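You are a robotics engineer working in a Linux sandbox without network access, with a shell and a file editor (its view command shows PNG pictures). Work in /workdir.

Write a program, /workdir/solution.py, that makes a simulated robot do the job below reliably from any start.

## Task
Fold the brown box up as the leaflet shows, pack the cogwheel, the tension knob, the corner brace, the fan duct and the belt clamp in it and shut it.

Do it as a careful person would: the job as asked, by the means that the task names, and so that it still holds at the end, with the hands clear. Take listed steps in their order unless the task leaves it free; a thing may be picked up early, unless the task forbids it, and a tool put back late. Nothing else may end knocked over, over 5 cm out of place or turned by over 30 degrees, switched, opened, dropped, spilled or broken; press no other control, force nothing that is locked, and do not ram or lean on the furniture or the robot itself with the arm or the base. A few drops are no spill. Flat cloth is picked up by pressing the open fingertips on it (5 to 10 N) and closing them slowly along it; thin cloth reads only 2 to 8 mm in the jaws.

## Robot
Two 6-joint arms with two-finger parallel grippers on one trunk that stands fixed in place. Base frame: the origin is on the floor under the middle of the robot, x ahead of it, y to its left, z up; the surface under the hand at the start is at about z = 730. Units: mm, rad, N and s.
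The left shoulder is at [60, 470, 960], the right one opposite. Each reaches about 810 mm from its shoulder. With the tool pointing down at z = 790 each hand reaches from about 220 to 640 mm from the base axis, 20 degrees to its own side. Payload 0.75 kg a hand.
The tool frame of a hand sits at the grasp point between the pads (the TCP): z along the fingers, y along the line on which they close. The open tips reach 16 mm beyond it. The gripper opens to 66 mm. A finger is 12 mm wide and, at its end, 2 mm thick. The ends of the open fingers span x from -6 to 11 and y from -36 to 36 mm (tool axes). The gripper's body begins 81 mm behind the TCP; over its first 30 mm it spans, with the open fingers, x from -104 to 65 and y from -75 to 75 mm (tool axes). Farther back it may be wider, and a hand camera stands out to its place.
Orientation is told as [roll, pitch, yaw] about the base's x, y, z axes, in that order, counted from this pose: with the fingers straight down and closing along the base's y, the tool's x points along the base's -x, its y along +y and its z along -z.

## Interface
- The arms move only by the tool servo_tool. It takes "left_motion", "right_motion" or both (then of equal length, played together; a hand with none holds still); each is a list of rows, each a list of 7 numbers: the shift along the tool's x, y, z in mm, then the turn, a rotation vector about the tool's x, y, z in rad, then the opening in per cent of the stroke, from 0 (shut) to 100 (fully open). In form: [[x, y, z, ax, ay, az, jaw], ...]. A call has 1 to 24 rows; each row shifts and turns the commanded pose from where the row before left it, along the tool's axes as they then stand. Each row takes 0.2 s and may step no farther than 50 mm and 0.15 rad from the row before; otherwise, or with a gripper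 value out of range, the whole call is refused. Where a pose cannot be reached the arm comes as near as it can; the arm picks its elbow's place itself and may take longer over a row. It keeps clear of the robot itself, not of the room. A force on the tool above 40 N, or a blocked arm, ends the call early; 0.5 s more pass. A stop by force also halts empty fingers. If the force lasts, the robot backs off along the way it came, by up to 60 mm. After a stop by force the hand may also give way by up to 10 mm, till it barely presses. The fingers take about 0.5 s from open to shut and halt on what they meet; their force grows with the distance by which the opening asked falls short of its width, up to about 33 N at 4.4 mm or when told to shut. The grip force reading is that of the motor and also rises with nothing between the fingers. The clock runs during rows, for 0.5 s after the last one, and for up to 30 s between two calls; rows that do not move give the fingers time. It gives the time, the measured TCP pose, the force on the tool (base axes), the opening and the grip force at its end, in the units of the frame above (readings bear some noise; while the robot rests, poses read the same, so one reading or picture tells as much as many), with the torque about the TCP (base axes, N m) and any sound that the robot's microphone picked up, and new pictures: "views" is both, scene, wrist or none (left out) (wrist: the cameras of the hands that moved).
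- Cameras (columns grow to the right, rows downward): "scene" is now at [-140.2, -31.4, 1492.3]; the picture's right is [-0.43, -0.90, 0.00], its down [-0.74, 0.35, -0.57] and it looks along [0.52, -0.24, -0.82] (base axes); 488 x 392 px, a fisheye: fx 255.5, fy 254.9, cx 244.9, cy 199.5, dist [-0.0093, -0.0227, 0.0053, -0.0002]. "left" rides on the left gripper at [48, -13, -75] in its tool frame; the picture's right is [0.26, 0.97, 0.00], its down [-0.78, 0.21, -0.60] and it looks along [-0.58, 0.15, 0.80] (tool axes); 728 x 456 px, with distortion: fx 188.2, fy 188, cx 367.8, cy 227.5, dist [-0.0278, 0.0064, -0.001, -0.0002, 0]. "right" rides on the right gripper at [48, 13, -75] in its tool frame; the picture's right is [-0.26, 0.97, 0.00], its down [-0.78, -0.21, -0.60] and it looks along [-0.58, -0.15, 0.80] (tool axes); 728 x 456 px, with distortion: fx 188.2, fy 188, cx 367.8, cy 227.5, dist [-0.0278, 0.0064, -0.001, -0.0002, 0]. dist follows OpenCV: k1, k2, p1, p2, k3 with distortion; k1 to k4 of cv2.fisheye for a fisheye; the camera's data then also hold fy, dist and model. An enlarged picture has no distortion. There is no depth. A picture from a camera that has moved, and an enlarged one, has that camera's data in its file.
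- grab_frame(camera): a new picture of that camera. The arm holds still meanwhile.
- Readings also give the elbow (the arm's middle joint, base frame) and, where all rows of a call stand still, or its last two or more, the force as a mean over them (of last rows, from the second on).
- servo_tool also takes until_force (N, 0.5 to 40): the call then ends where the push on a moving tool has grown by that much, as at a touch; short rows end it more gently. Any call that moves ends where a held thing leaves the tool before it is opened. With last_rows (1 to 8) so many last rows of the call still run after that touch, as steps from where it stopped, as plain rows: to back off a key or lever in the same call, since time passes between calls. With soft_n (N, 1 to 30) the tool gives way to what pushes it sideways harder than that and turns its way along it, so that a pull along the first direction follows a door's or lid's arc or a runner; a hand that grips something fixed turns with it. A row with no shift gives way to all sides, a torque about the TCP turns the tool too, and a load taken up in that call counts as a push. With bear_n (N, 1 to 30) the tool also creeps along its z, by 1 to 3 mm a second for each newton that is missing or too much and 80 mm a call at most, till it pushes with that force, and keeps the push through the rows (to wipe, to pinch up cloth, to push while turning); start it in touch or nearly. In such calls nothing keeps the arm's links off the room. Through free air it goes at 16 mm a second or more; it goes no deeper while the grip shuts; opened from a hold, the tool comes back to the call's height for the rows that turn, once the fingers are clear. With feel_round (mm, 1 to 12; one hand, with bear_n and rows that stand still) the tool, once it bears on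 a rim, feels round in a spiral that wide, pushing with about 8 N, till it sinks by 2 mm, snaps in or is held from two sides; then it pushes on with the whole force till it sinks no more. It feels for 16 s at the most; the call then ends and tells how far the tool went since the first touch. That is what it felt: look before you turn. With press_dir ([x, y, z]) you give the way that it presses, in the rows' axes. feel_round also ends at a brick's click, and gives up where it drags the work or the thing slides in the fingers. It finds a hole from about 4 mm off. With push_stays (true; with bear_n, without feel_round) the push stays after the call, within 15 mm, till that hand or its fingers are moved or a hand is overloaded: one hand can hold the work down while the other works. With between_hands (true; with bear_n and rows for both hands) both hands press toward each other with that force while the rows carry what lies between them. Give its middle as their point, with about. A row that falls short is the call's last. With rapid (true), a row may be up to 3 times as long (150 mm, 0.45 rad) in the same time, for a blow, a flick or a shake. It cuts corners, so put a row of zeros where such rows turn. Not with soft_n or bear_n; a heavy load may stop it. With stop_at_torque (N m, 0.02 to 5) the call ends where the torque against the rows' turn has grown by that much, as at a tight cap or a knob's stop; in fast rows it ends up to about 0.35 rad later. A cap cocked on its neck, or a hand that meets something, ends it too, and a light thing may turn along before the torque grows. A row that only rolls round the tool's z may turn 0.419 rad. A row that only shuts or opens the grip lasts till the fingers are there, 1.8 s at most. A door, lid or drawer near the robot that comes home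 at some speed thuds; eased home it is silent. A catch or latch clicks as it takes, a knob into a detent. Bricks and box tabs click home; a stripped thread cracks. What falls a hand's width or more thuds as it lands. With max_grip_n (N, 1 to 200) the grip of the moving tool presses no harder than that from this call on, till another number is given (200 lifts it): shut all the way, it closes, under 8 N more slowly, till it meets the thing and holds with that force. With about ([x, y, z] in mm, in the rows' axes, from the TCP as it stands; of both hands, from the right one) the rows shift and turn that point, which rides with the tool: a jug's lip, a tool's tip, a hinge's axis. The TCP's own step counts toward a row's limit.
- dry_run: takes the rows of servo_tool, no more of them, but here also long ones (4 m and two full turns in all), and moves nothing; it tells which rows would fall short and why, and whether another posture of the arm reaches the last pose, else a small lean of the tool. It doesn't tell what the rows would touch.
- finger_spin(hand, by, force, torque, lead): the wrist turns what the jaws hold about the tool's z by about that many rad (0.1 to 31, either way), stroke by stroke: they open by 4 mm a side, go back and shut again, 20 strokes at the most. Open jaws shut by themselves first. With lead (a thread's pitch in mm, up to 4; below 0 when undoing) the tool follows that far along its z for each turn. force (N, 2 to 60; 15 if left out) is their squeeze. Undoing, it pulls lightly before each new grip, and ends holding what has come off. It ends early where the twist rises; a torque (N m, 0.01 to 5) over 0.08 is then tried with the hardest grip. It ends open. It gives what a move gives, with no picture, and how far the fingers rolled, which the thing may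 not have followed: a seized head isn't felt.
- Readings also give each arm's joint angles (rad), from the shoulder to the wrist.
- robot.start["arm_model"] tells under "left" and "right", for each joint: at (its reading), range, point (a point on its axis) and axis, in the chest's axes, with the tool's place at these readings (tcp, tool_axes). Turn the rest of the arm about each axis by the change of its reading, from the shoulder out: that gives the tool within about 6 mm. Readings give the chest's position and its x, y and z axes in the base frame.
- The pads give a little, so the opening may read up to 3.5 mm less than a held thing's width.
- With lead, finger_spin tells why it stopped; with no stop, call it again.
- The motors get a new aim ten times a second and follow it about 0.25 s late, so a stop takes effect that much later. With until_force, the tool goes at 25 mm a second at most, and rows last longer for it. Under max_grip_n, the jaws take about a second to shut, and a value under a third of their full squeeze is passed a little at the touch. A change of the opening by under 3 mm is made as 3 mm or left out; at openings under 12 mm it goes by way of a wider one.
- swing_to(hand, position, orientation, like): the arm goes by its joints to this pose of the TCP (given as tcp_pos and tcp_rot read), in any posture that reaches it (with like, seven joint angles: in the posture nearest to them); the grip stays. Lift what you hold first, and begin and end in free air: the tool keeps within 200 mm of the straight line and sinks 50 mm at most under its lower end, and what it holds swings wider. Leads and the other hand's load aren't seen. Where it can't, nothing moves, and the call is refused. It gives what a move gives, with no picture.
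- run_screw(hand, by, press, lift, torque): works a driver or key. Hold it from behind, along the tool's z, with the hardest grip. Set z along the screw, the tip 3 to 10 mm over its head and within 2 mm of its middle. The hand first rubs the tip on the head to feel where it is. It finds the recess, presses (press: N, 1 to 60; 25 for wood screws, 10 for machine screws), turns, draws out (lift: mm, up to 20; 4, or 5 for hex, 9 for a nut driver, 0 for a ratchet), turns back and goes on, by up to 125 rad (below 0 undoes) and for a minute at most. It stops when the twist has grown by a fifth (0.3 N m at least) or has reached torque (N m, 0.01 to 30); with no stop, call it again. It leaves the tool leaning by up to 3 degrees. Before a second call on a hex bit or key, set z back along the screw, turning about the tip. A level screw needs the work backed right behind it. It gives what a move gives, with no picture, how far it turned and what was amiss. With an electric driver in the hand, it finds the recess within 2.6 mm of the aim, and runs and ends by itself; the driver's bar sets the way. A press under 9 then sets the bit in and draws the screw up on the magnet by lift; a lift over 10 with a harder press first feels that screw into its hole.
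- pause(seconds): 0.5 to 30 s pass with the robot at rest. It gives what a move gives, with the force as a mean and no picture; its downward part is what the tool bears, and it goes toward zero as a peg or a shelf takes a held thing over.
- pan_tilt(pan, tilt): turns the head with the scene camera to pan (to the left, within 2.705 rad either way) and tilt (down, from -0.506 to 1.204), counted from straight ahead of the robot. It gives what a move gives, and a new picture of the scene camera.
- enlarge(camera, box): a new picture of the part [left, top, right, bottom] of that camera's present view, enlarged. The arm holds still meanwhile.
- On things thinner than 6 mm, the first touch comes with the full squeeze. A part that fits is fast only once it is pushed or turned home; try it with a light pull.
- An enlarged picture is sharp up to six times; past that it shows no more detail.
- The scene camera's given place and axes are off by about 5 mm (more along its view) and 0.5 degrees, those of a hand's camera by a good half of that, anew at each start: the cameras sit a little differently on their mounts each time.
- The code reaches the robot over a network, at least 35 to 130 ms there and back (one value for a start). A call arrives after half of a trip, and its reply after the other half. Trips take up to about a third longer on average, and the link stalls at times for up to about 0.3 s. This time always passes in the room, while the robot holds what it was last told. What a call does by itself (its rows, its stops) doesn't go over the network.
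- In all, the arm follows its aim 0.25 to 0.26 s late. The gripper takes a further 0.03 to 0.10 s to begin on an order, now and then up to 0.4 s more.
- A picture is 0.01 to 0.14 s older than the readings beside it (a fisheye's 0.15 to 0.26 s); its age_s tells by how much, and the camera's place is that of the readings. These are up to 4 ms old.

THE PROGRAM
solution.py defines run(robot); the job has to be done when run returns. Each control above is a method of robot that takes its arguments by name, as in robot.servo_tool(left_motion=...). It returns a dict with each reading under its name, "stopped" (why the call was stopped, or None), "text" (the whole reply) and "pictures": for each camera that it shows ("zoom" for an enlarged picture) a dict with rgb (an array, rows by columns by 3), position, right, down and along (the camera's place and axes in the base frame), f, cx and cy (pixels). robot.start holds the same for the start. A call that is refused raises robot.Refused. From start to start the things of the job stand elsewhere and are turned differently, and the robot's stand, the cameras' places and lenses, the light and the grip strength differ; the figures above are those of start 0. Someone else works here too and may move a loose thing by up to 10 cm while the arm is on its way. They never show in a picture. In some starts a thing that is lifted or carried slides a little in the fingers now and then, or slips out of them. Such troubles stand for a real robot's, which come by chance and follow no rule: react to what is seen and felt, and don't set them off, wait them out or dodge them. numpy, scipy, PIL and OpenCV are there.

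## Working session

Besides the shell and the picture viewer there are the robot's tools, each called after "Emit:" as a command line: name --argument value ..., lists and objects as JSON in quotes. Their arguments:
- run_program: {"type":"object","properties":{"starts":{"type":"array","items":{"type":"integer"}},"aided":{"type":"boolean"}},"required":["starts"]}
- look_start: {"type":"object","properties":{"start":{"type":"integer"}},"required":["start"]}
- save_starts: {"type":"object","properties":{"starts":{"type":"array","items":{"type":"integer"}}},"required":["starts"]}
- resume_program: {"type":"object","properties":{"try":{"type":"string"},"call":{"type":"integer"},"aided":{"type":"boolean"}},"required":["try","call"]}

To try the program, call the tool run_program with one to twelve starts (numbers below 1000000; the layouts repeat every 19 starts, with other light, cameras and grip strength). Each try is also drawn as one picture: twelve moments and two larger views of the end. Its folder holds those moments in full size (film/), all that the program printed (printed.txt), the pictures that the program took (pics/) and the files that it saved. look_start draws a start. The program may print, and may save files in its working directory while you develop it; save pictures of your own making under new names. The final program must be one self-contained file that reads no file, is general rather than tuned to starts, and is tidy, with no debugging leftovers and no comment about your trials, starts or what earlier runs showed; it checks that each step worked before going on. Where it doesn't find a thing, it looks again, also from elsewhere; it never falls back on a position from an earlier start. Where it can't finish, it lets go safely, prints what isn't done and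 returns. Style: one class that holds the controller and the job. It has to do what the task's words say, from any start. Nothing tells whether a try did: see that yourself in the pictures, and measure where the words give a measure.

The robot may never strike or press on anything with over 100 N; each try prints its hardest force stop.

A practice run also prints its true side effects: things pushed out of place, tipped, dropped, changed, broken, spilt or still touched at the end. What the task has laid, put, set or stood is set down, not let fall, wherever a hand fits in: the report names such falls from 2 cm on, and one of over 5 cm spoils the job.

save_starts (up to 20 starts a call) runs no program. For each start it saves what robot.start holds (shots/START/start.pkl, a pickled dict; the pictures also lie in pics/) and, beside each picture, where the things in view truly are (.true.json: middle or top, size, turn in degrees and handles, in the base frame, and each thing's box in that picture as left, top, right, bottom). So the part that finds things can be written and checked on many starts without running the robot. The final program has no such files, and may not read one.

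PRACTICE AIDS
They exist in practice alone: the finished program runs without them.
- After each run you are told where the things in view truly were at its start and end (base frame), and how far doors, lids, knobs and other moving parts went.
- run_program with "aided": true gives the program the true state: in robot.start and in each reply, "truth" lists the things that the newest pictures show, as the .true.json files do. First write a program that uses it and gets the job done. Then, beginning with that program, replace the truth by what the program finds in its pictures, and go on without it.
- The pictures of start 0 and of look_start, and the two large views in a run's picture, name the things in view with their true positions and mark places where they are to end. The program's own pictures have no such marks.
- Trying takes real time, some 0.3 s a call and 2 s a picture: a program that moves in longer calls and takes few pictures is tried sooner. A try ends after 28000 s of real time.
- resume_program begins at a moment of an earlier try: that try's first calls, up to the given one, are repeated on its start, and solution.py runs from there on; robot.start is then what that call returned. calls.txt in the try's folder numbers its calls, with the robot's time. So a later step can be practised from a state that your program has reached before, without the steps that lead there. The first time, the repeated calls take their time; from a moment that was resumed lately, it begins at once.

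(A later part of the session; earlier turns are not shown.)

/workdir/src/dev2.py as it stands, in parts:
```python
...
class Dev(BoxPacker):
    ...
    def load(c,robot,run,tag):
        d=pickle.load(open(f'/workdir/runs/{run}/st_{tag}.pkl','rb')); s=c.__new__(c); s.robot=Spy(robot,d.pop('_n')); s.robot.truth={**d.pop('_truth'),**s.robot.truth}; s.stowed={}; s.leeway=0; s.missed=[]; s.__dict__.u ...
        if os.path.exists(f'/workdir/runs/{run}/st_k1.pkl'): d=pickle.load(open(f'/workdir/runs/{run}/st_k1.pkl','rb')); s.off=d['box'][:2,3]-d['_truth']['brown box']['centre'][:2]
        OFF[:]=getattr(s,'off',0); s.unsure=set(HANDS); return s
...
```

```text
truly, at the start (base frame, mm): brown box middle [311.0, -186.0, 731.0], turned 172.0 degrees; cogwheel middle [427.0, 52.0, 738.0], turned 23.0 degrees; brown box inside top [311.0, -187.0, 733.0], turned 172.0 degrees; tension knob middle [492.0, -99.0, 738.0], turned 3.0 degrees; corner brace middle [331.0, 64.0, 739.0], turned 176.0 degrees; fan duct middle [285.0, 196.0, 738.0], turned 158.0 degrees; belt clamp middle [230.0, 105.0, 738.0], turned -29.0 degrees; brown box left side middle [419.0, -200.0, 731.0], turned to 0.0 degrees (shut 90.0, open 0.0); brown box back wall middle [297.0, -289.0, 731.0], turned to -0.0 degrees (shut 90.0, open 0.0); brown box left back ear middle [405.0, -303.0, 731.0], turned to 0.0 degrees (shut 90.0, open 0.0); brown box inner wall middle [331.0, -31.0, 731.0], turned to -0.0 degrees (shut 90.0, open 0.0); brown box wall top middle [328.0, -57.0, 731.0], turned to -0.0 degrees (shut 90.0, open 0.0); brown box front wall middle [325.0, -82.0, 731.0], turned to -0.0 degrees (shut 90.0, open 0.0); brown box right side middle [203.0, -171.0, 731.0], turned to -0.0 degrees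 (shut 90.0, open 0.0); brown box left front ear middle [433.0, -94.0, 731.0], turned to -0.0 degrees (shut 90.0, open 0.0); brown box right back ear middle [189.0, -274.0, 731.0], turned to 0.0 degrees (shut 90.0, open 0.0)
truly, at the end (base frame, mm): brown box middle [332.0, -9.0, 731.0], turned -179.0 degrees; brown box inside top [332.0, -10.0, 733.0], turned -179.0 degrees; tension knob middle [335.0, -10.0, 741.0], turned -1.0 degrees; bed plate middle [265.0, 345.0, 734.0], turned -94.0 degrees; lift base middle [360.0, 510.0, 755.0], turned -90.0 degrees; bed arm middle [432.0, 324.0, 744.0], turned -88.0 degrees; top bridge middle [220.0, 510.0, 738.0], turned -88.0 degrees; lift leaflet middle [639.0, 440.0, 863.0], turned -90.0 degrees; lift motor middle [355.0, 655.0, 760.0], turned -85.0 degrees; stepper driver middle [285.0, -685.0, 742.0], turned -81.0 degrees; brown box back wall middle [334.0, -91.0, 754.0], turned to 87.3 degrees (shut 90.0, open 0.0); stepper driver middle [225.0, -685.0, 742.0], turned -82.0 degrees; brown box wall top middle [330.0, 70.0, 776.0], turned to 93.8 degrees (shut 90.0, open 0.0); brown box right back ear middle [272.0, -88.0, 754.0], turned to 89.4 degrees (shut 90.0, open 0.0); brown box left back ear middle [395.0, -86.0, 754.0], turned to 89.4 degrees (shut 90.0, open 0.0); brown box front wall middle [330.0, 73.0, 754.0], turned to 89.4 degrees (shut 90.0, open 0.0)
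truly, parts that move: brown box left side turns from 90 (shut) to 0 (open) degrees: 0 at the start, 0 to 144.8 on the way, 89.7 at the end; brown box back wall turns from 90 (shut) to 0 (open) degrees: -0 at the start, -1.3 to 90.6 on the way, 87.3 at the end; brown box left back ear turns from 90 (shut) to 0 (open) degrees: 0 at the start, -20 to 150 on the way, 89.4 at the end; brown box inner wall turns from 90 (shut) to 0 (open) degrees: -0 at the start, -0 to 105.5 on the way, 85.3 at the end; brown box wall top turns from 90 (shut) to 0 (open) degrees: -0 at the start, -0 to 97.8 on the way, 93.8 at the end; brown box front wall turns from 90 (shut) to 0 (open) degrees: -0 at the start, -0.1 to 91.6 on the way, 89.4 at the end; brown box right side turns from 90 (shut) to 0 (open) degrees: -0 at the start, -0 to 147 on the way, 89.7 at the end; brown box left front ear turns from 90 (shut) to 0 (open) degrees: -0 at the start, -19.6 to 155.1 on the way, 89.6 at the end
The box is folded, packed and shut.

start 156: the program ran to its end; ended at 2014 s after 825 calls; force stops 3, the hardest at 52 N; side effects: none; picture: runs/105_start156/film.png
truly, at the start (base frame, mm): brown box middle [350.0, -141.0, 731.0], turned 165.0 degrees; cogwheel middle [459.0, 106.0, 738.0], turned 20.0 degrees; brown box inside top [350.0, -142.0, 733.0], turned 165.0 degrees; tension knob middle [385.0, 124.0, 738.0], turned 110.0 degrees; corner brace middle [350.0, 237.0, 739.0], turned -95.0 degrees; fan duct middle [529.0, 185.0, 738.0], turned -88.0 degrees; belt clamp middle [307.0, 127.0, 738.0], turned -105.0 degrees; brown box front wall middle [377.0, -40.0, 731.0], turned to -0.0 degrees (shut 90.0, open 0.0); brown box wall top middle [384.0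, -15.0, 731.0], turned to -0.0 degrees (shut 90.0, open 0.0); brown box right side middle [245.0, -113.0, 731.0], turned to -0.0 degrees (shut 90.0, open 0.0); brown box right front ear middle [272.0, -10.0, 731.0], turned to -0.0 degrees (shut 90.0, open 0.0); brown box inner wall middle [390.0, 10.0, 731.0], turned to -0.0 degrees (shut 90.0, open 0.0); brown box left side middle [456.0, -168.0, 731.0], turned to 0.0 degrees (shut 90.0, open 0.0); brown box left front ear middle [483.0, -65.0, 731.0], turned to -0.0 degrees (shut 90.0, open 0.0); brown box back wall middle [324.0, -242.0, 731.0], turned to -0.0 degrees (shut 90.0, open 0.0); brown box right back ear middle [219.0, -213.0, 731.0], turned to 0.0 degrees (shut 90.0, open 0.0)
truly, at the end (base frame, mm): brown box middle [329.0, -5.0, 731.0], turned 179.0 degrees; brown box inside top [329.0, -7.0, 733.0], turned 179.0 degrees; bed plate middle [315.0, 395.0, 734.0], turned -94.0 degrees; hand knob middle [265.0, 310.0, 739.0], turned -90.0 degrees; top bridge middle [270.0, 560.0, 738.0], turned -88.0 degrees; bed arm middle [482.0, 374.0, 744.0], turned -88.0 degrees; lift base middle [410.0, 560.0, 755.0], turned -90.0 degrees; stepper driver middle [335.0, -635.0, 742.0], turned -81.0 degrees; stepper driver middle [275.0, -635.0, 742.0], turned -82.0 degrees; stepper driver middle [335.0, -690.0, 742.0], turned -94.0 degrees; stepper driver middle [275.0, -690.0, 742.0], turned -86.0 degrees; brown box wall top middle [330.0, 73.0, 777.0], turned to 90.5 degrees (shut 90.0, open 0.0); brown box back wall middle [328.0, -88.0, 754.0], turned to 87.3 degrees (shut 90.0, open 0.0); lift motor middle [405.0, 705.0, 760.0], turned -85.0 degrees; brown box left back ear middle [389.0, -85.0, 754.0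], turned to 89.4 degrees (shut 90.0, open 0.0); brown box front wall middle [330.0, 77.0, 754.0], turned to 89.3 degrees (shut 90.0, open 0.0)
truly, parts that move: brown box front wall turns from 90 (shut) to 0 (open) degrees: -0 at the start, -0.1 to 91.5 on the way, 89.3 at the end; brown box wall top turns from 90 (shut) to 0 (open) degrees: -0 at the start, -0 to 97.4 on the way, 90.5 at the end; brown box right side turns from 90 (shut) to 0 (open) degrees: -0 at the start, -0 to 141.8 on the way, 89.2 at the end; brown box right front ear turns from 90 (shut) to 0 (open) degrees: -0 at the start, -11.9 to 152.5 on the way, 89.6 at the end; brown box inner wall turns from 90 (shut) to 0 (open) degrees: -0 at the start, -0 to 109.5 on the way, 88.6 at the end; brown box left side turns from 90 (shut) to 0 (open) degrees: 0 at the start, 0 to 143.4 on the way, 89.4 at the end; brown box left front ear turns from 90 (shut) to 0 (open) degrees: -0 at the start, -15.8 to 153.7 on the way, 89.6 at the end; brown box back wall turns from 90 (shut) to 0 (open) degrees: -0 at the start, -1 to 90.6 on the way, 87.3 at the end
The box is folded, packed and shut.

start 158: the program ran to its end; ended at 1972 s after 819 calls; force stops 1, the hardest at 40 N; side effects: none; picture: runs/105_start158/film.png
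truly, at the start (base frame, mm): brown box middle [434.0, -216.0, 731.0], turned 144.0 degrees; cogwheel middle [492.0, 30.0, 738.0], turned 18.0 degrees; brown box inside top [433.0, -217.0, 733.0], turned 144.0 degrees; tension knob middle [423.0, 24.0, 738.0], turned 28.0 degrees; corner brace middle [307.0, 68.0, 739.0], turned 67.0 degrees; fan duct middle [555.0, 14.0, 738.0], turned 97.0 degrees; belt clamp middle [587.0, 120.0, 738.0], turned 140.0 degrees; hand knob middle [315.0, 260.0, 739.0], turned -90.0 degrees; top bearing middle [375.0, 260.0, 735.0], turned -90.0 degrees; bed spacer middle [440.0, 275.0, 738.0], turned -90.0 degrees; brown box right front ear middle [408.0, -66.0, 731.0], turned to -0.0 degrees (shut 90.0, open 0.0); brown box right side middle [345.0, -152.0, 731.0], turned to -0.0 degrees (shut 90.0, open 0.0); bed spacer middle [440.0, 325.0, 738.0], turned -90.0 degrees; bed plate middle [365.0, 345.0, 734.0], turned -94.0 degrees; brown box right back ear middle [285.0, -236.0, 731.0], turned to 0.0 degrees (shut 90.0, open 0.0); brown box back wall middle [373.0, -301.0, 731.0], turned to -0.0 degrees (shut 90.0, open 0.0)
truly, at the end (base frame, mm): brown box middle [334.0, -12.0, 731.0], turned 180.0 degrees; brown box inside top [334.0, -14.0, 733.0], turned 180.0 degrees; bed plate middle [365.0, 345.0, 734.0], turned -94.0 degrees; top bridge middle [320.0, 510.0, 738.0], turned -88.0 degrees; hand knob middle [315.0, 260.0, 739.0], turned -90.0 degrees; lift base middle [460.0, 510.0, 755.0], turned -90.0 degrees; bed arm middle [532.0, 324.0, 744.0], turned -88.0 degrees; lift motor middle [455.0, 655.0, 760.0], turned -85.0 degrees; stepper driver middle [325.0, -685.0, 742.0], turned -82.0 degrees; stepper driver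 middle [385.0, -685.0, 742.0], turned -81.0 degrees; brown box back wall middle [334.0, -95.0, 754.0], turned to 87.4 degrees (shut 90.0, open 0.0); brown box wall top middle [334.0, 66.0, 776.0], turned to 94.1 degrees (shut 90.0, open 0.0); brown box left back ear middle [395.0, -91.0, 754.0], turned to 89.4 degrees (shut 90.0, open 0.0); brown box front wall middle [334.0, 69.0, 754.0], turned to 89.4 degrees (shut 90.0, open 0.0); brown box inner wall middle [334.0, 62.0, 754.0], turned to 85.0 degrees (shut 90.0, open 0.0); brown box right front ear middle [276.0, 66.0, 754.0], turned to 89.6 degrees (shut 90.0, open 0.0)
truly, parts that move: brown box right front ear turns from 90 (shut) to 0 (open) degrees: -0 at the start, -26.8 to 148.5 on the way, 89.6 at the end; brown box right side turns from 90 (shut) to 0 (open) degrees: -0 at the start, -0 to 147.4 on the way, 89.7 at the end; brown box right back ear turns from 90 (shut) to 0 (open) degrees: 0 at the start, -27.3 to 150.1 on the way, 89.4 at the end; brown box back wall turns from 90 (shut) to 0 (open) degrees: -0 at the start, -0.8 to 90.6 on the way, 87.4 at the end; brown box lid turns from 90 (shut) to 0 (open) degrees: -0 at the start, -0.7 to 95 on the way, 95 at the end; brown box left lid wing turns from 90 (shut) to 0 (open) degrees: 0 at the start, 0 to 157 on the way, 89.3 at the end; brown box lid flap turns from 90 (shut) to 0 (open) degrees: 0 at the start, 0 to 120 on the way, 84.6 at the end; brown box right lid wing turns from 90 (shut) to 0 (open) degrees: 0 at the start, 0 to 157.9 on the way, 93.6 at the end
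The box is folded, packed and shut.

start 164: the program ran to its end; ended at 2511 s after 1024 calls; force stops 3, the hardest at 55 N; side effects: none; picture: runs/105_start164/film.png
truly, at the start (base frame, mm): brown box middle [316.0, -167.0, 731.0], turned 164.0 degrees; cogwheel middle [430.0, 77.0, 738.0], turned 86.0 degrees; brown box inside top [315.0, -168.0, 733.0], turned 164.0 degrees; tension knob middle [253.0, 250.0, 738.0], turned 25.0 degrees; corner brace middle [298.0, 82.0, 739.0], turned 137.0 degrees; fan duct middle [549.0, 121.0, 738.0], turned -92.0 degrees; belt clamp middle [339.0, 258.0, 738.0], turned 40.0 degrees; top bearing middle [325.0, 360.0, 735.0], turned -90.0 degrees; bed spacer middle [390.0, 375.0, 738.0], turned -90.0 degrees; brown box right front ear middle [240.0, -34.0, 731.0], turned to -0.0 degrees (shut 90.0, open 0.0); hand knob middle [265.0, 360.0, 739.0], turned -90.0 degrees; brown box front wall middle [345.0, -66.0, 731.0], turned to -0.0 degrees (shut 90.0, open 0.0); brown box wall top middle [352.0, -42.0, 731.0], turned to -0.0 degrees (shut 90.0, open 0.0); brown box inner wall middle [359.0, -17.0, 731.0], turned to -0.0 degrees (shut 90.0, open 0.0); brown box right side middle [211.0, -136.0, 731.0], turned to -0.0 degrees (shut 90.0, open 0.0); bed spacer middle [390.0, 425.0, 738.0], turned -90.0 degrees
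truly, at the end (base frame, mm): brown box middle [331.0, 1.0, 731.0], turned 180.0 degrees; brown box inside top [331.0, -1.0, 733.0], turned 180.0 degrees; bed plate middle [315.0, 445.0, 734.0], turned -94.0 degrees; hand knob middle [265.0, 360.0, 739.0], turned -90.0 degrees; bed arm middle [482.0, 424.0, 744.0], turned -88.0 degrees; stepper driver middle [335.0, -585.0, 742.0], turned -81.0 degrees; stepper driver middle [275.0, -585.0, 742.0], turned -82.0 degrees; top bridge middle [270.0, 610.0, 738.0], turned -88.0 degrees; lift base middle [410.0, 610.0, 755.0], turned -90.0 degrees; stepper driver middle [335.0, -640.0, 742.0], turned -94.0 degrees; stepper driver middle [275.0, -640.0, 742.0], turned -86.0 degrees; control board middle [445.0, -645.0, 742.0], turned -90.0 degrees; brown box wall top middle [331.0, 80.0, 776.0], turned to 93.8 degrees (shut 90.0, open 0.0); stepper driver middle [335.0, -695.0, 742.0], turned -94.0 degrees; stepper driver middle [275.0, -695.0, 742.0], turned -86.0 degrees; brown box front wall middle [331.0, 83.0, 754.0], turned to 89.4 degrees (shut 90.0, open 0.0)
truly, parts that move: brown box right front ear turns from 90 (shut) to 0 (open) degrees: -0 at the start, -12.2 to 151.8 on the way, 89.6 at the end; brown box front wall turns from 90 (shut) to 0 (open) degrees: -0 at the start, -1 to 91.4 on the way, 89.4 at the end; brown box wall top turns from 90 (shut) to 0 (open) degrees: -0 at the start, -0.1 to 97.9 on the way, 93.8 at the end; brown box inner wall turns from 90 (shut) to 0 (open) degrees: -0 at the start, -0 to 110.4 on the way, 85.2 at the end; brown box right side turns from 90 (shut) to 0 (open) degrees: -0 at the start, -0 to 142 on the way, 89.7 at the end; brown box left lid wing turns from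 90 (shut) to 0 (open) degrees: 0 at the start, -0.1 to 158.9 on the way, 89.3 at the end; brown box lid turns from 90 (shut) to 0 (open) degrees: -0 at the start, -0.8 to 94.7 on the way, 94.7 at the end; brown box lid flap turns from 90 (shut) to 0 (open) degrees: 0 at the start, -0.1 to 132.2 on the way, 84.9 at the end
The box is folded, packed and shut.

start 165: the program ran to its end; ended at 2106 s after 885 calls; force stops 2, the hardest at 40 N; side effects: none; picture: runs/105_start165/film.png
truly, at the start (base frame, mm): brown box middle [322.0, -258.0, 731.0], turned 178.0 degrees; cogwheel middle [554.0, -8.0, 738.0], turned -63.0 degrees; brown box inside top [322.0, -260.0, 733.0], turned 178.0 degrees; tension knob middle [479.0, -78.0, 738.0], turned -48.0 degrees; corner brace middle [273.0, 19.0, 739.0], turned 77.0 degrees; fan duct middle [431.0, 53.0, 738.0], turned -5.0 degrees; belt clamp middle [350.0, 6.0, 738.0], turned -32.0 degrees; brown box inner wall middle [328.0, -102.0, 731.0], turned to -0.0 degrees (shut 90.0, open 0.0); bed spacer middle [340.0, 225.0, 738.0], turned -90.0 degrees; top bearing middle [275.0, 210.0, 735.0], turned -90.0 degrees; brown box wall top middle [327.0, -128.0, 731.0], turned to -0.0 degrees (shut 90.0, open 0.0); hand knob middle [215.0, 210.0, 739.0], turned -90.0 degrees; brown box front wall middle [326.0, -154.0, 731.0], turned to -0.0 degrees (shut 90.0, open 0.0); brown box left side middle [431.0, -262.0, 731.0], turned to 0.0 degrees (shut 90.0, open 0.0); bed spacer middle [340.0, 275.0, 738.0], turned -90.0 degrees; brown box left front ear middle [435.0, -156.0, 731.0], turned to -0.0 degrees (shut 90.0, open 0.0)
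truly, at the end (base frame, mm): brown box middle [339.0, -6.0, 731.0], turned 178.0 degrees; brown box inside top [339.0, -8.0, 733.0], turned 178.0 degrees; lift base middle [360.0, 460.0, 755.0], turned -90.0 degrees; bed plate middle [265.0, 297.0, 734.0], turned -93.0 degrees; top bridge middle [220.0, 460.0, 738.0], turned -88.0 degrees; bed arm middle [432.0, 274.0, 744.0], turned -88.0 degrees; lift motor middle [355.0, 605.0, 760.0], turned -85.0 degrees; lift leaflet middle [639.0, 390.0, 863.0], turned -90.0 degrees; guide rod middle [460.0, 715.0, 820.0], turned -90.0 degrees; box leaflet middle [666.0, -302.0, 863.0], turned -78.0 degrees; brown box wall top middle [341.0, 72.0, 776.0], turned to 92.4 degrees (shut 90.0, open 0.0); rod holder middle [460.0, 660.0, 745.0], turned -90.0 degrees; brown box back wall middle [336.0, -89.0, 754.0], turned to 87.6 degrees (shut 90.0, open 0.0); brown box front wall middle [341.0, 75.0, 754.0], turned to 89.4 degrees (shut 90.0, open 0.0); brown box left back ear middle [397.0, -87.0, 754.0], turned to 89.4 degrees (shut 90.0, open 0.0); brown box right back ear middle [275.0, -83.0, 754.0], turned to 89.4 degrees (shut 90.0, open 0.0)
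truly, parts that move: brown box inner wall turns from 90 (shut) to 0 (open) degrees: -0 at the start, -0.1 to 109.4 on the way, 86.7 at the end; brown box wall top turns from 90 (shut) to 0 (open) degrees: -0 at the start, -0 to 98.4 on the way, 92.4 at the end; brown box front wall turns from 90 (shut) to 0 (open) degrees: -0 at the start, -0.1 to 91.7 on the way, 89.4 at the end; brown box left side turns from 90 (shut) to 0 (open) degrees: 0 at the start, 0 to 144.1 on the way, 90.2 at the end; brown box left front ear turns from 90 (shut) to 0 (open) degrees: -0 at the start, -17.5 to 153.4 on the way, 89.6 at the end; brown box back wall turns from 90 (shut) to 0 (open) degrees: -0 at the start, -1 to 90.7 on the way, 87.6 at the end; brown box lid turns from 90 (shut) to 0 (open) degrees: -0 at the start, -0.5 to 93.9 on the way, 93.9 at the end; brown box left back ear turns from 90 (shut) to 0 (open) degrees: 0 at the start, -17.9 to 152.3 on the way, 89.4 at the end
The box is folded, packed and shut.

start 166: the program ran to its end; ended at 2690 s after 1109 calls; force stops 7, the hardest at 40 N; side effects: none; picture: runs/105_start166/film.png
truly, at the start (base frame, mm): brown box middle [389.0, -227.0, 731.0], turned 146.0 degrees; cogwheel middle [476.0, 40.0, 738.0], turned 91.0 degrees; brown box inside top [388.0, -228.0, 733.0], turned 146.0 degrees; tension knob middle [359.0, -4.0, 738.0], turned -152.0 degrees; corner brace middle [271.0, 124.0, 739.0], turned 155.0 degrees; fan duct middle [378.0, 88.0, 738.0], turned 11.0 degrees; belt clamp middle [370.0, 178.0, 738.0], turned -114.0 degrees; brown box left side middle [480.0, -288.0, 731.0], turned to 0.0 degrees (shut 90.0, open 0.0); brown box left back ear middle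 [422.0, -373.0, 731.0], turned to 0.0 degrees (shut 90.0, open 0.0); brown box back wall middle [331.0, -313.0, 731.0], turned to -0.0 degrees (shut 90.0, open 0.0); brown box front wall middle [448.0, -140.0, 731.0], turned to -0.0 degrees (shut 90.0, open 0.0); brown box left front ear middle [539.0, -199.0, 731.0], turned to -0.0 degrees (shut 90.0, open 0.0); top bearing middle [275.0, 260.0, 735.0], turned -90.0 degrees; bed spacer middle [340.0, 275.0, 738.0], turned -90.0 degrees; brown box wall top middle [462.0, -119.0, 731.0], turned to -0.0 degrees (shut 90.0, open 0.0); box leaflet middle [668.0, -195.0, 863.0], turned -97.0 degrees
truly, at the end (base frame, mm): brown box middle [313.0, -18.0, 732.0], turned 180.0 degrees; cogwheel middle [479.0, 182.0, 738.0], turned 73.0 degrees; brown box inside top [313.0, -19.0, 733.0], turned 180.0 degrees; tension knob middle [581.0, 163.0, 738.0], turned 74.0 degrees; corner brace middle [419.0, 242.0, 739.0], turned 150.0 degrees; fan duct middle [477.0, 100.0, 738.0], turned -31.0 degrees; belt clamp middle [500.0, -22.0, 738.0], turned -59.0 degrees; bed spacer middle [340.0, 375.0, 738.0], turned -90.0 degrees; bed spacer middle [340.0, 325.0, 738.0], turned -90.0 degrees; bed plate middle [265.0, 345.0, 734.0], turned -94.0 degrees; brown box lid flap middle [312.0, -315.0, 732.0], turned to 0.0 degrees (shut 90.0, open 0.0); lift base middle [360.0, 510.0, 755.0], turned -90.0 degrees; bed spacer middle [340.0, 275.0, 738.0], turned -90.0 degrees; bed arm middle [432.0, 324.0, 744.0], turned -88.0 degrees; top bridge middle [220.0, 510.0, 738.0], turned -88.0 degrees; top bearing middle [275.0, 260.0, 735.0], turned -90.0 degrees
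truly, parts that move: brown box left side turns from 90 (shut) to 0 (open) degrees: 0 at the start, 0 to 144.5 on the way, 83.6 at the end; brown box left back ear turns from 90 (shut) to 0 (open) degrees: 0 at the start, -19.1 to 151.8 on the way, 73.7 at the end; brown box back wall turns from 90 (shut) to 0 (open) degrees: -0 at the start, -1.1 to 0.5 on the way, 0 at the end; brown box front wall turns from 90 (shut) to 0 (open) degrees: -0 at the start, -1.1 to 90.7 on the way, 10.1 at the end; brown box left front ear turns from 90 (shut) to 0 (open) degrees: -0 at the start, -18.7 to 146 on the way, 104.1 at the end; brown box wall top turns from 90 (shut) to 0 (open) degrees: -0 at the start, -0 to 153.5 on the way, 129 at the end; brown box lid turns from 90 (shut) to 0 (open) degrees: -0 at the start, -0.4 to 0.2 on the way, -0 at the end; brown box left lid wing turns from 90 (shut) to 0 (open) degrees: 0 at the start, 0 to 0.2 on the way, 0.1 at the end
Not done, as the front wall is not folded: the front wall, the far wing, the near wing, the tuck flap, the back wall, packing, shutting the lid, taking the hands away.
```

```bash
cd /workdir; ls runs/105_start166 runs/105_start166/film; ls runs/105_start166/pics | wc -l; python3 - <<'E'
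import cv2,glob,numpy as np
ims=[]
for d in sorted(glob.glob('runs/105_start*')):
    im=cv2.imread(d+'/film.png')[600:1000,0:640]
    fs=sorted(glob.glob(d+'/pics/*_zoom.png'),key=lambda f:int(f.split('/')[-1].split('_')[0]))
    last=cv2.resize(cv2.imread(fs[-1]),(320,240)); 
    cv2.putText(last,d[-3:],(5,20),0,0.7,(0,255,255),2); ims.append(last)
cv2.imwrite('pics/end105.png',np.vstack([np.hstack(ims[i:i+4]) for i in (0,4,8)]))
E
```

```text
runs/105_start166:
calls.txt
film
film.png
pics
printed.txt
solution.py

runs/105_start166/film:
00_0s.png
01_45s.png
02_128s.png
03_212s.png
04_349s.png
05_575s.png
06_889s.png
07_1101s.png
08_1375s.png
09_1700s.png
10_2328s.png
11_2690s.png
414
```

View /workdir/pics/end105.png

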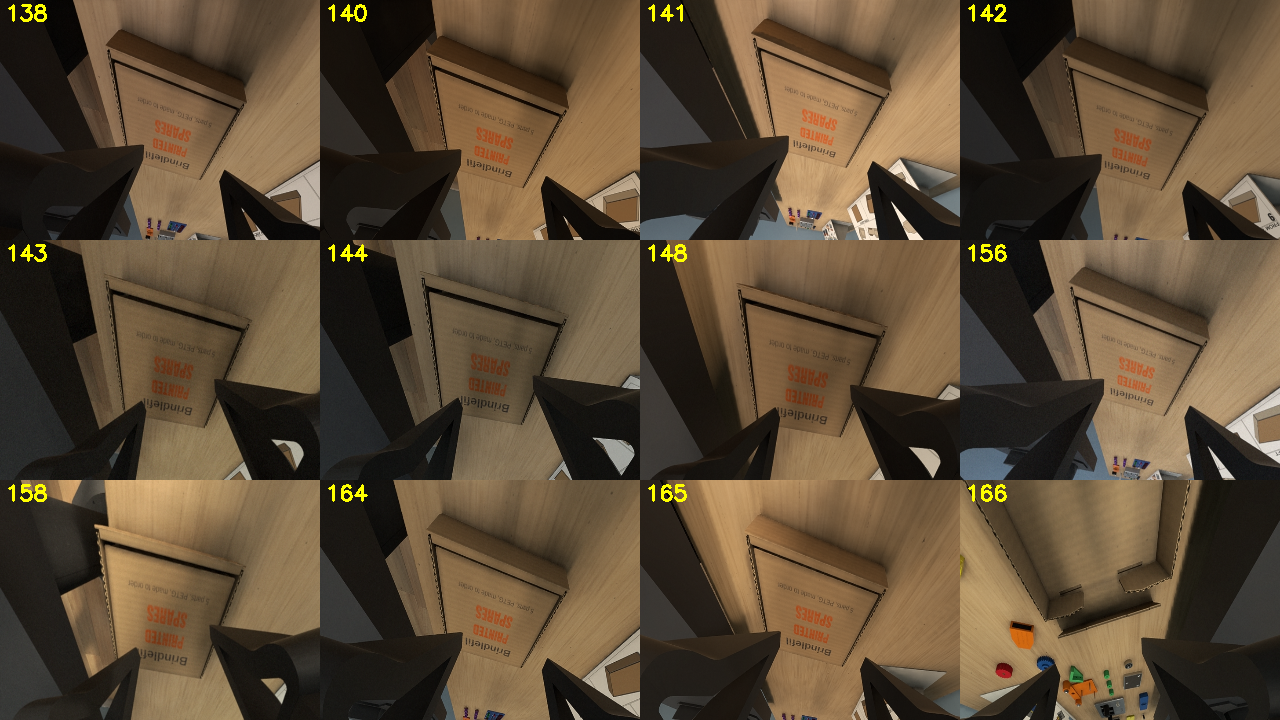

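View /workdir/runs/105_start166/film.png

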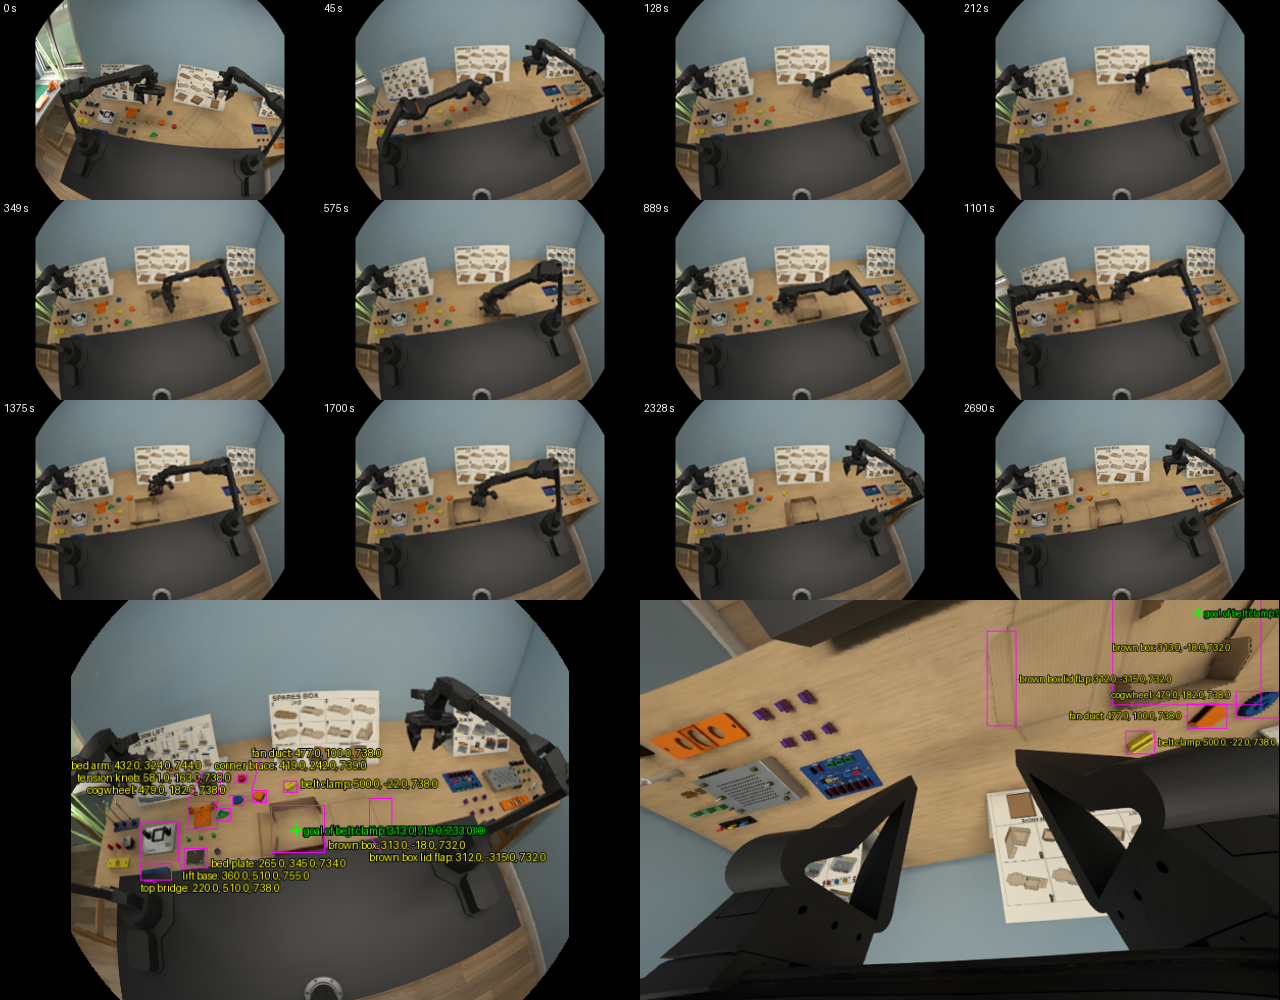

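```bash
cd /workdir; cat > f16.py <<'E'
import cv2,glob,json,numpy as np
def pics(run):
    return sorted(glob.glob(f'runs/{run}/pics/*_zoom.png'),key=lambda f:int(f.split('/')[-1].split('_')[0]))
ims=[]
for d in sorted(glob.glob('runs/105_start*'))[:-1]:
    fs=[f for f in pics(d[5:]) if json.load(open(f[:-3]+'json'))['position'][2]<1400]
    f=fs[-3]; im=cv2.resize(cv2.imread(f),(320,240)); cv2.putText(im,d[-3:]+' '+f.split('/')[-1][:4],(5,20),0,0.6,(0,255,255),2); ims.append(im)
ims.append(ims[0]*0)
cv2.imwrite('pics/in105.png',np.vstack([np.hstack(ims[i:i+4]) for i in (0,4,8)]))
fs=[f for f in pics('105_start166') if json.load(open(f[:-3]+'json'))['position'][2]<1400]
print([f.split('/')[-1].split('_')[0] for f in fs])
E
python3 f16.py; awk '$4!="servo_tool"{printf "%s:%s:%s ", $1,int($2),substr($4,1,3)}' runs/105_start166/calls.txt | tr ' ' '\n' | awk -F: '$1>300 && $1<760 && $3!="pan"' | tr '\n' ' '
```

```text
['034', '050', '066', '089', '110', '131', '148', '162', '181', '209', '224', '237', '260', '264', '286', '310', '314', '328', '333', '348', '353', '375', '377', '395', '397', '423', '425', '443', '445', '465', '487', '490', '517', '520', '554', '557', '593', '596', '633', '636', '669', '672', '691', '694', '713', '716', '724', '727', '746', '749', '771', '774', '793', '796', '815', '818', '836', '839', '845', '858', '879', '881', '908', '911', '929', '932', '956', '959', '977', '980', '999', '1002', '1015', '1017', '1044', '1047', '1065', '1068', '1087', '1090', '1103', '1105', '1117', '1120', '1133', '1135', '1162', '1165']
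302:770:enl 303:771:enl 305:774:enl 315:790:enl 316:791:enl 317:792:enl 324:806:enl 326:810:enl 328:816:enl 338:847:pau 343:854:enl 345:858:enl 347:864:enl 357:900:pau 362:907:enl 363:908:enl 370:921:enl 372:926:enl 374:931:enl 384:967:pau 389:974:enl 391:979:enl 393:984:enl 403:1014:pau 409:1028:enl 410:1028:enl 412:1032:enl 422:1048:enl 423:1048:enl 424:1049:enl 431:1065:enl 433:1069:enl 436:1076:enl 455:1117:pau 460:1131:enl 462:1135:enl 465:1143:enl 496:1203:enl 498:1207:enl 501:1214:enl 534:1276:enl 536:1280:enl 539:1288:enl 561:1330:swi 563:1335:swi 565:1338:enl 566:1339:enl 573:1353:enl 575:1358:enl 578:1365:enl 604:1411:swi 606:1416:swi 608:1419:enl 610:1423:enl 613:1431:enl 623:1464:pau 629:1476:enl 631:1481:enl 634:1488:enl 644:1521:pau 650:1533:enl 652:1538:enl 655:1545:enl 661:1560:enl 663:1564:enl 666:1572:enl 676:1604:pau 682:1617:enl 684:1621:enl 687:1629:enl 702:1665:pau 707:1679:enl 709:1683:enl 712:1691:enl 722:1721:pau 728:1734:enl 730:1738:enl 733:1745:enl 743:1776:pau 749:1788:enl 751:1793:enl 754:1800:enl 
```

View /workdir/pics/in105.png

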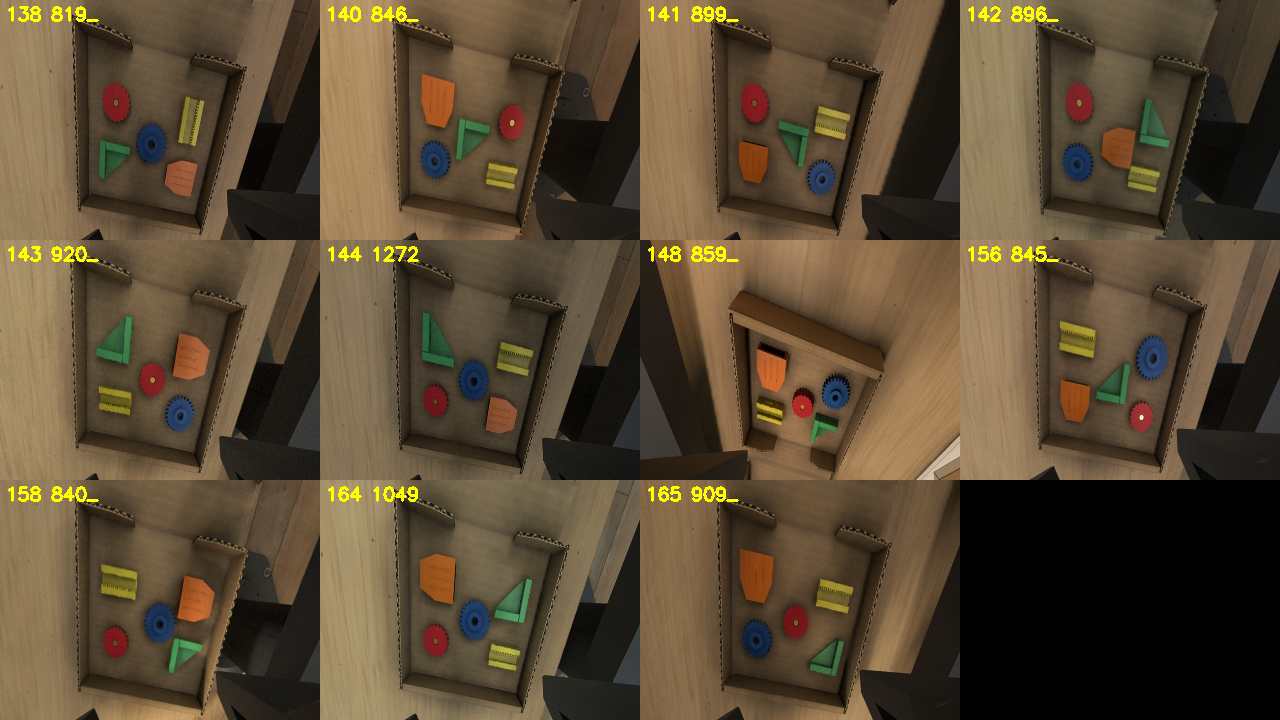

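```bash
cd /workdir; python3 - <<'E'
import cv2,numpy as np
ims=[]
for n in (333,348,353,375,377,395,397,423,425,443,445,465,487,490,517,520,554,557,593,596,633,636,669,672):
    im=cv2.resize(cv2.imread(f'runs/105_start166/pics/{n:03d}_zoom.png'),(300,225)); cv2.putText(im,str(n),(5,20),0,0.6,(0,255,255),2); ims.append(im)
cv2.imwrite('pics/f166.png',np.vstack([np.hstack(ims[i:i+6]) for i in (0,6,12,18)]))
E
sed -n 1,75p src/fold.py | head -0; grep -n "def front_angles" -A8 src/head.py; grep -n "def angle" -A8 src/*.py | head -20; grep -n "def refine" -A45 src/see.py
```

```text
234:def front_angles(front, fold, top=None):
235-    """The three creases of the front; unless told, the first crease takes the most of a fold over the wall's top."""
236-    top = np.interp(fold / DEG, (0, 40, 125), (0, 12, 90)) * DEG if top is None else top
237-    return {"front": front, "top": top, "inner": fold - top}
238-
239-
240-def on_lid(back, lid, y, clear=0.0):
241-    """(y, z) in the box of a point of the lid, or that far outside it."""
242-    return apply(panel_frames({"back": back, "lid": lid})["lid"], (0, y, -clear))[1:]
src/fold.py:4:    def angle(self, name):
src/fold.py-5-        """How far a crease is folded; for the inner wall, its double crease."""
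src/fold.py-6-        return self.angles[name] + (self.angles["top"] if name == "inner" else 0)
src/fold.py-7-
src/fold.py-8-    def panel(self, name, **angles):
src/fold.py-9-        """Where a panel of the flat blank now is."""
src/fold.py-10-        return self.box @ panel_frames({**self.angles, **angles})[name]
src/fold.py-11-
src/fold.py-12-    def crease(self, name):
```

View /workdir/pics/f166.png

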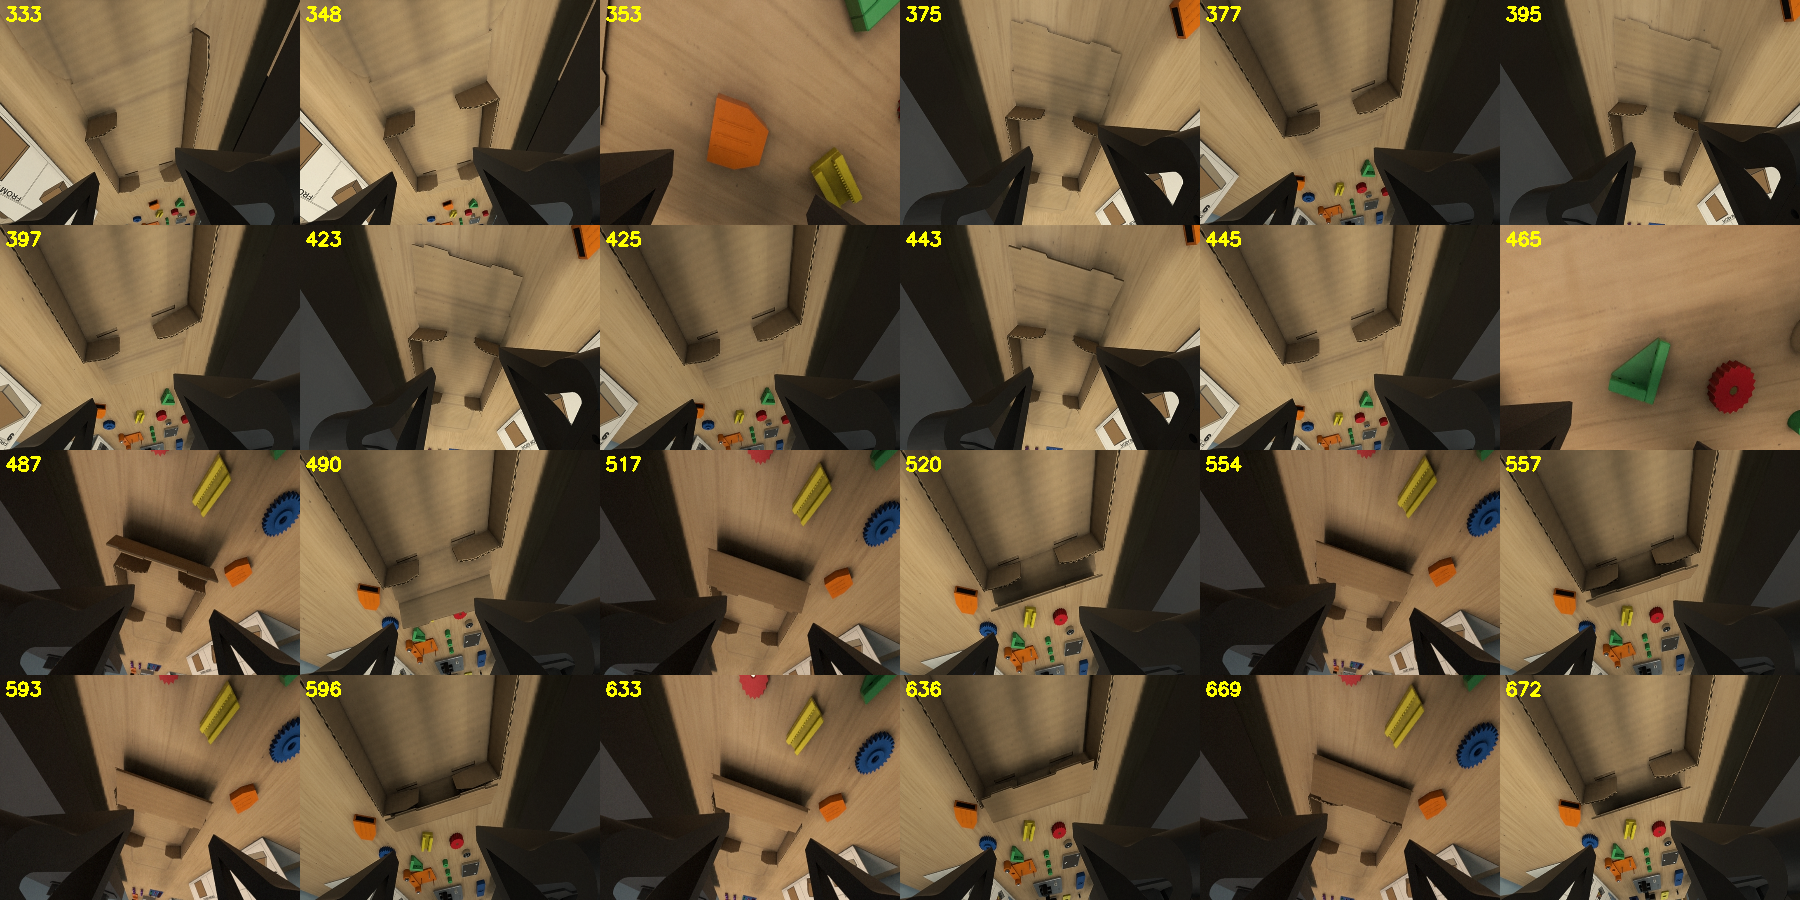

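```bash
cd /workdir; python3 - <<'E'
import cv2,numpy as np
ims=[]
for n in (517,520,554,557,593,596,633,636,669,672):
    im=cv2.imread(f'runs/105_start166/pics/{n:03d}_zoom.png'); h,w=im.shape[:2]
    im=cv2.resize(im[int(h*.25):int(h*.85),int(w*.2):int(w*.8)],(400,300)); im=np.uint8(255*(im/255)**0.6); cv2.putText(im,str(n),(5,20),0,0.6,(0,255,255),2); ims.append(im)
cv2.imwrite('pics/f166.png',np.vstack([np.hstack(ims[0::2]),np.hstack(ims[1::2])]))
E
sed -n 502,531p runs/105_start166/calls.txt | awk '{printf "%s:%.1f ",$1,$2-p; p=$2}'; echo; sed -n 540,563p runs/105_start166/calls.txt | awk '{printf "%s:%.1f ",$1,$2-p; p=$2}'; echo;  sed -n 579,606p runs/105_start166/calls.txt | awk '{printf "%s:%.1f ",$1,$2-p; p=$2}'; echo; sed -n 614,627p runs/105_start166/calls.txt | awk '{printf "%s:%.1f ",$1,$2-p; p=$2}'; echo; grep -n "roll_front\|sw[0-9]\|^sq\|^st\|click" runs/104_start147/log.txt | head; sed -n 398,432p runs/104_start147/calls.txt | awk '{printf "%s:%.1f ",$1,$2-p; p=$2}'; echo; grep -n "def refine" -A42 src/find.py src/see.py | cut -d- -f3- | head -60
```

```text
502:1223.9 503:0.8 504:1.6 505:2.2 506:2.6 507:1.2 508:2.2 509:1.6 510:1.0 511:1.0 512:1.0 513:1.0 514:1.0 515:1.0 516:1.1 517:1.0 518:1.2 519:1.0 520:1.0 521:2.2 522:2.0 523:2.3 524:2.0 525:2.2 526:2.1 527:2.4 528:2.4 529:1.8 530:1.7 531:0.8 
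540:1297.6 541:0.8 542:1.7 543:2.2 544:2.6 545:1.2 546:2.3 547:1.5 548:1.2 549:1.0 550:1.0 551:1.0 552:1.0 553:1.2 554:2.9 555:2.3 556:2.3 557:2.2 558:1.7 559:1.6 560:0.8 561:0.8 562:3.8 563:0.8 
579:1374.7 580:0.8 581:1.6 582:2.2 583:2.6 584:1.2 585:2.2 586:1.0 587:1.1 588:1.0 589:1.2 590:1.0 591:1.0 592:1.0 593:1.0 594:1.0 595:1.1 596:1.7 597:2.0 598:2.6 599:2.2 600:2.4 601:1.6 602:1.6 603:0.9 604:0.8 605:3.8 606:0.9 
614:1440.4 615:0.8 616:1.4 617:2.2 618:3.3 619:1.2 620:3.6 621:3.0 622:3.4 623:4.7 624:3.4 625:2.0 626:1.0 627:3.6 
59:   > 401 roll_front sweep_inner
60:sw8,16w33
61:   :: 424 ['heard: click, click']
62:sq2,15w9
63:st6,15w21
398:988.1 399:3.6 400:3.3 401:0.1 402:10.5 403:0.8 404:1.5 405:2.2 406:2.6 407:1.1 408:2.2 409:1.1 410:1.0 411:1.0 412:1.4 413:1.2 414:0.9 415:1.0 416:1.5 417:0.9 418:1.0 419:1.0 420:1.1 421:1.0 422:0.9 423:2.2 424:1.4 425:2.7 426:2.0 427:2.2 428:3.7 429:3.2 430:0.1 431:4.4 432:0.1 
src/find.py:42:    def refine(self, views, name):
        """Works out the box's place and the named panel's fold from all views; tells whether they agree on it."""
        rough, fine = ([top_view(view, self.extent(name), 20, step) for view in views] for step in (2.0, 1.0))
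        guesses = [{**self.angles, **guess} for guess in [{}] + self.guesses(name, 5 if name in ("inner", "lid", "open lid") else 3)]
        guesses.sort(key=lambda angles: -likeness(rough, self.box, angles))
        named = list(self.guesses(name, 90)[0])
        _, box, angles = max((self.polish(fine, self.box, angles, named, (2, 1)) for angles in guesses[:3]), key=by_score)
        raised_up = [k for k, (parent, *_) in PANELS.items() if parent and max(angles[k], angles[parent]) > 30 * DEG]
        _, box, angles = self.polish(fine, box, angles, {*named, *raised_up}, (2, 1, 0.5))
        if min(agreement(sight, box, angles) for sight in fine) < 0.4:
            return False
        self.box, self.angles = box, angles
        return True

    @staticmethod
    def polish(sights, box, angles, creases, steps):
        """Shifts and turns the box and bends its creases by small steps (mm) for as long as the likeness grows."""
        best = likeness(sights, box, angles)
        for step, _ in product(steps, range(2)):
            moves = [(frame(p=X * k), {}) for k in (step, -step)] + [(frame(p=Y * k), {}) for k in (step, -step)]
            moves += [(about(-50 * Y, Z * k / 200), {}) for k in (step, -step)]
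            moves += [(np.eye(4), {name: k / (150 if name in ("back", "lid") else 40)}) for name in sorted(creases) for k in (step, -step)]
            for shift, bend in moves:
                for _ in range(6):
                    tried = box @ shift, {k: max(a + bend.get(k, 0), -("ear" in k)) for k, a in angles.items()}
                    score = likeness(sights, *tried)
                    if score < best + 1:
                        break
                    best, (box, angles) = score, tried
        return best, box, angles
```

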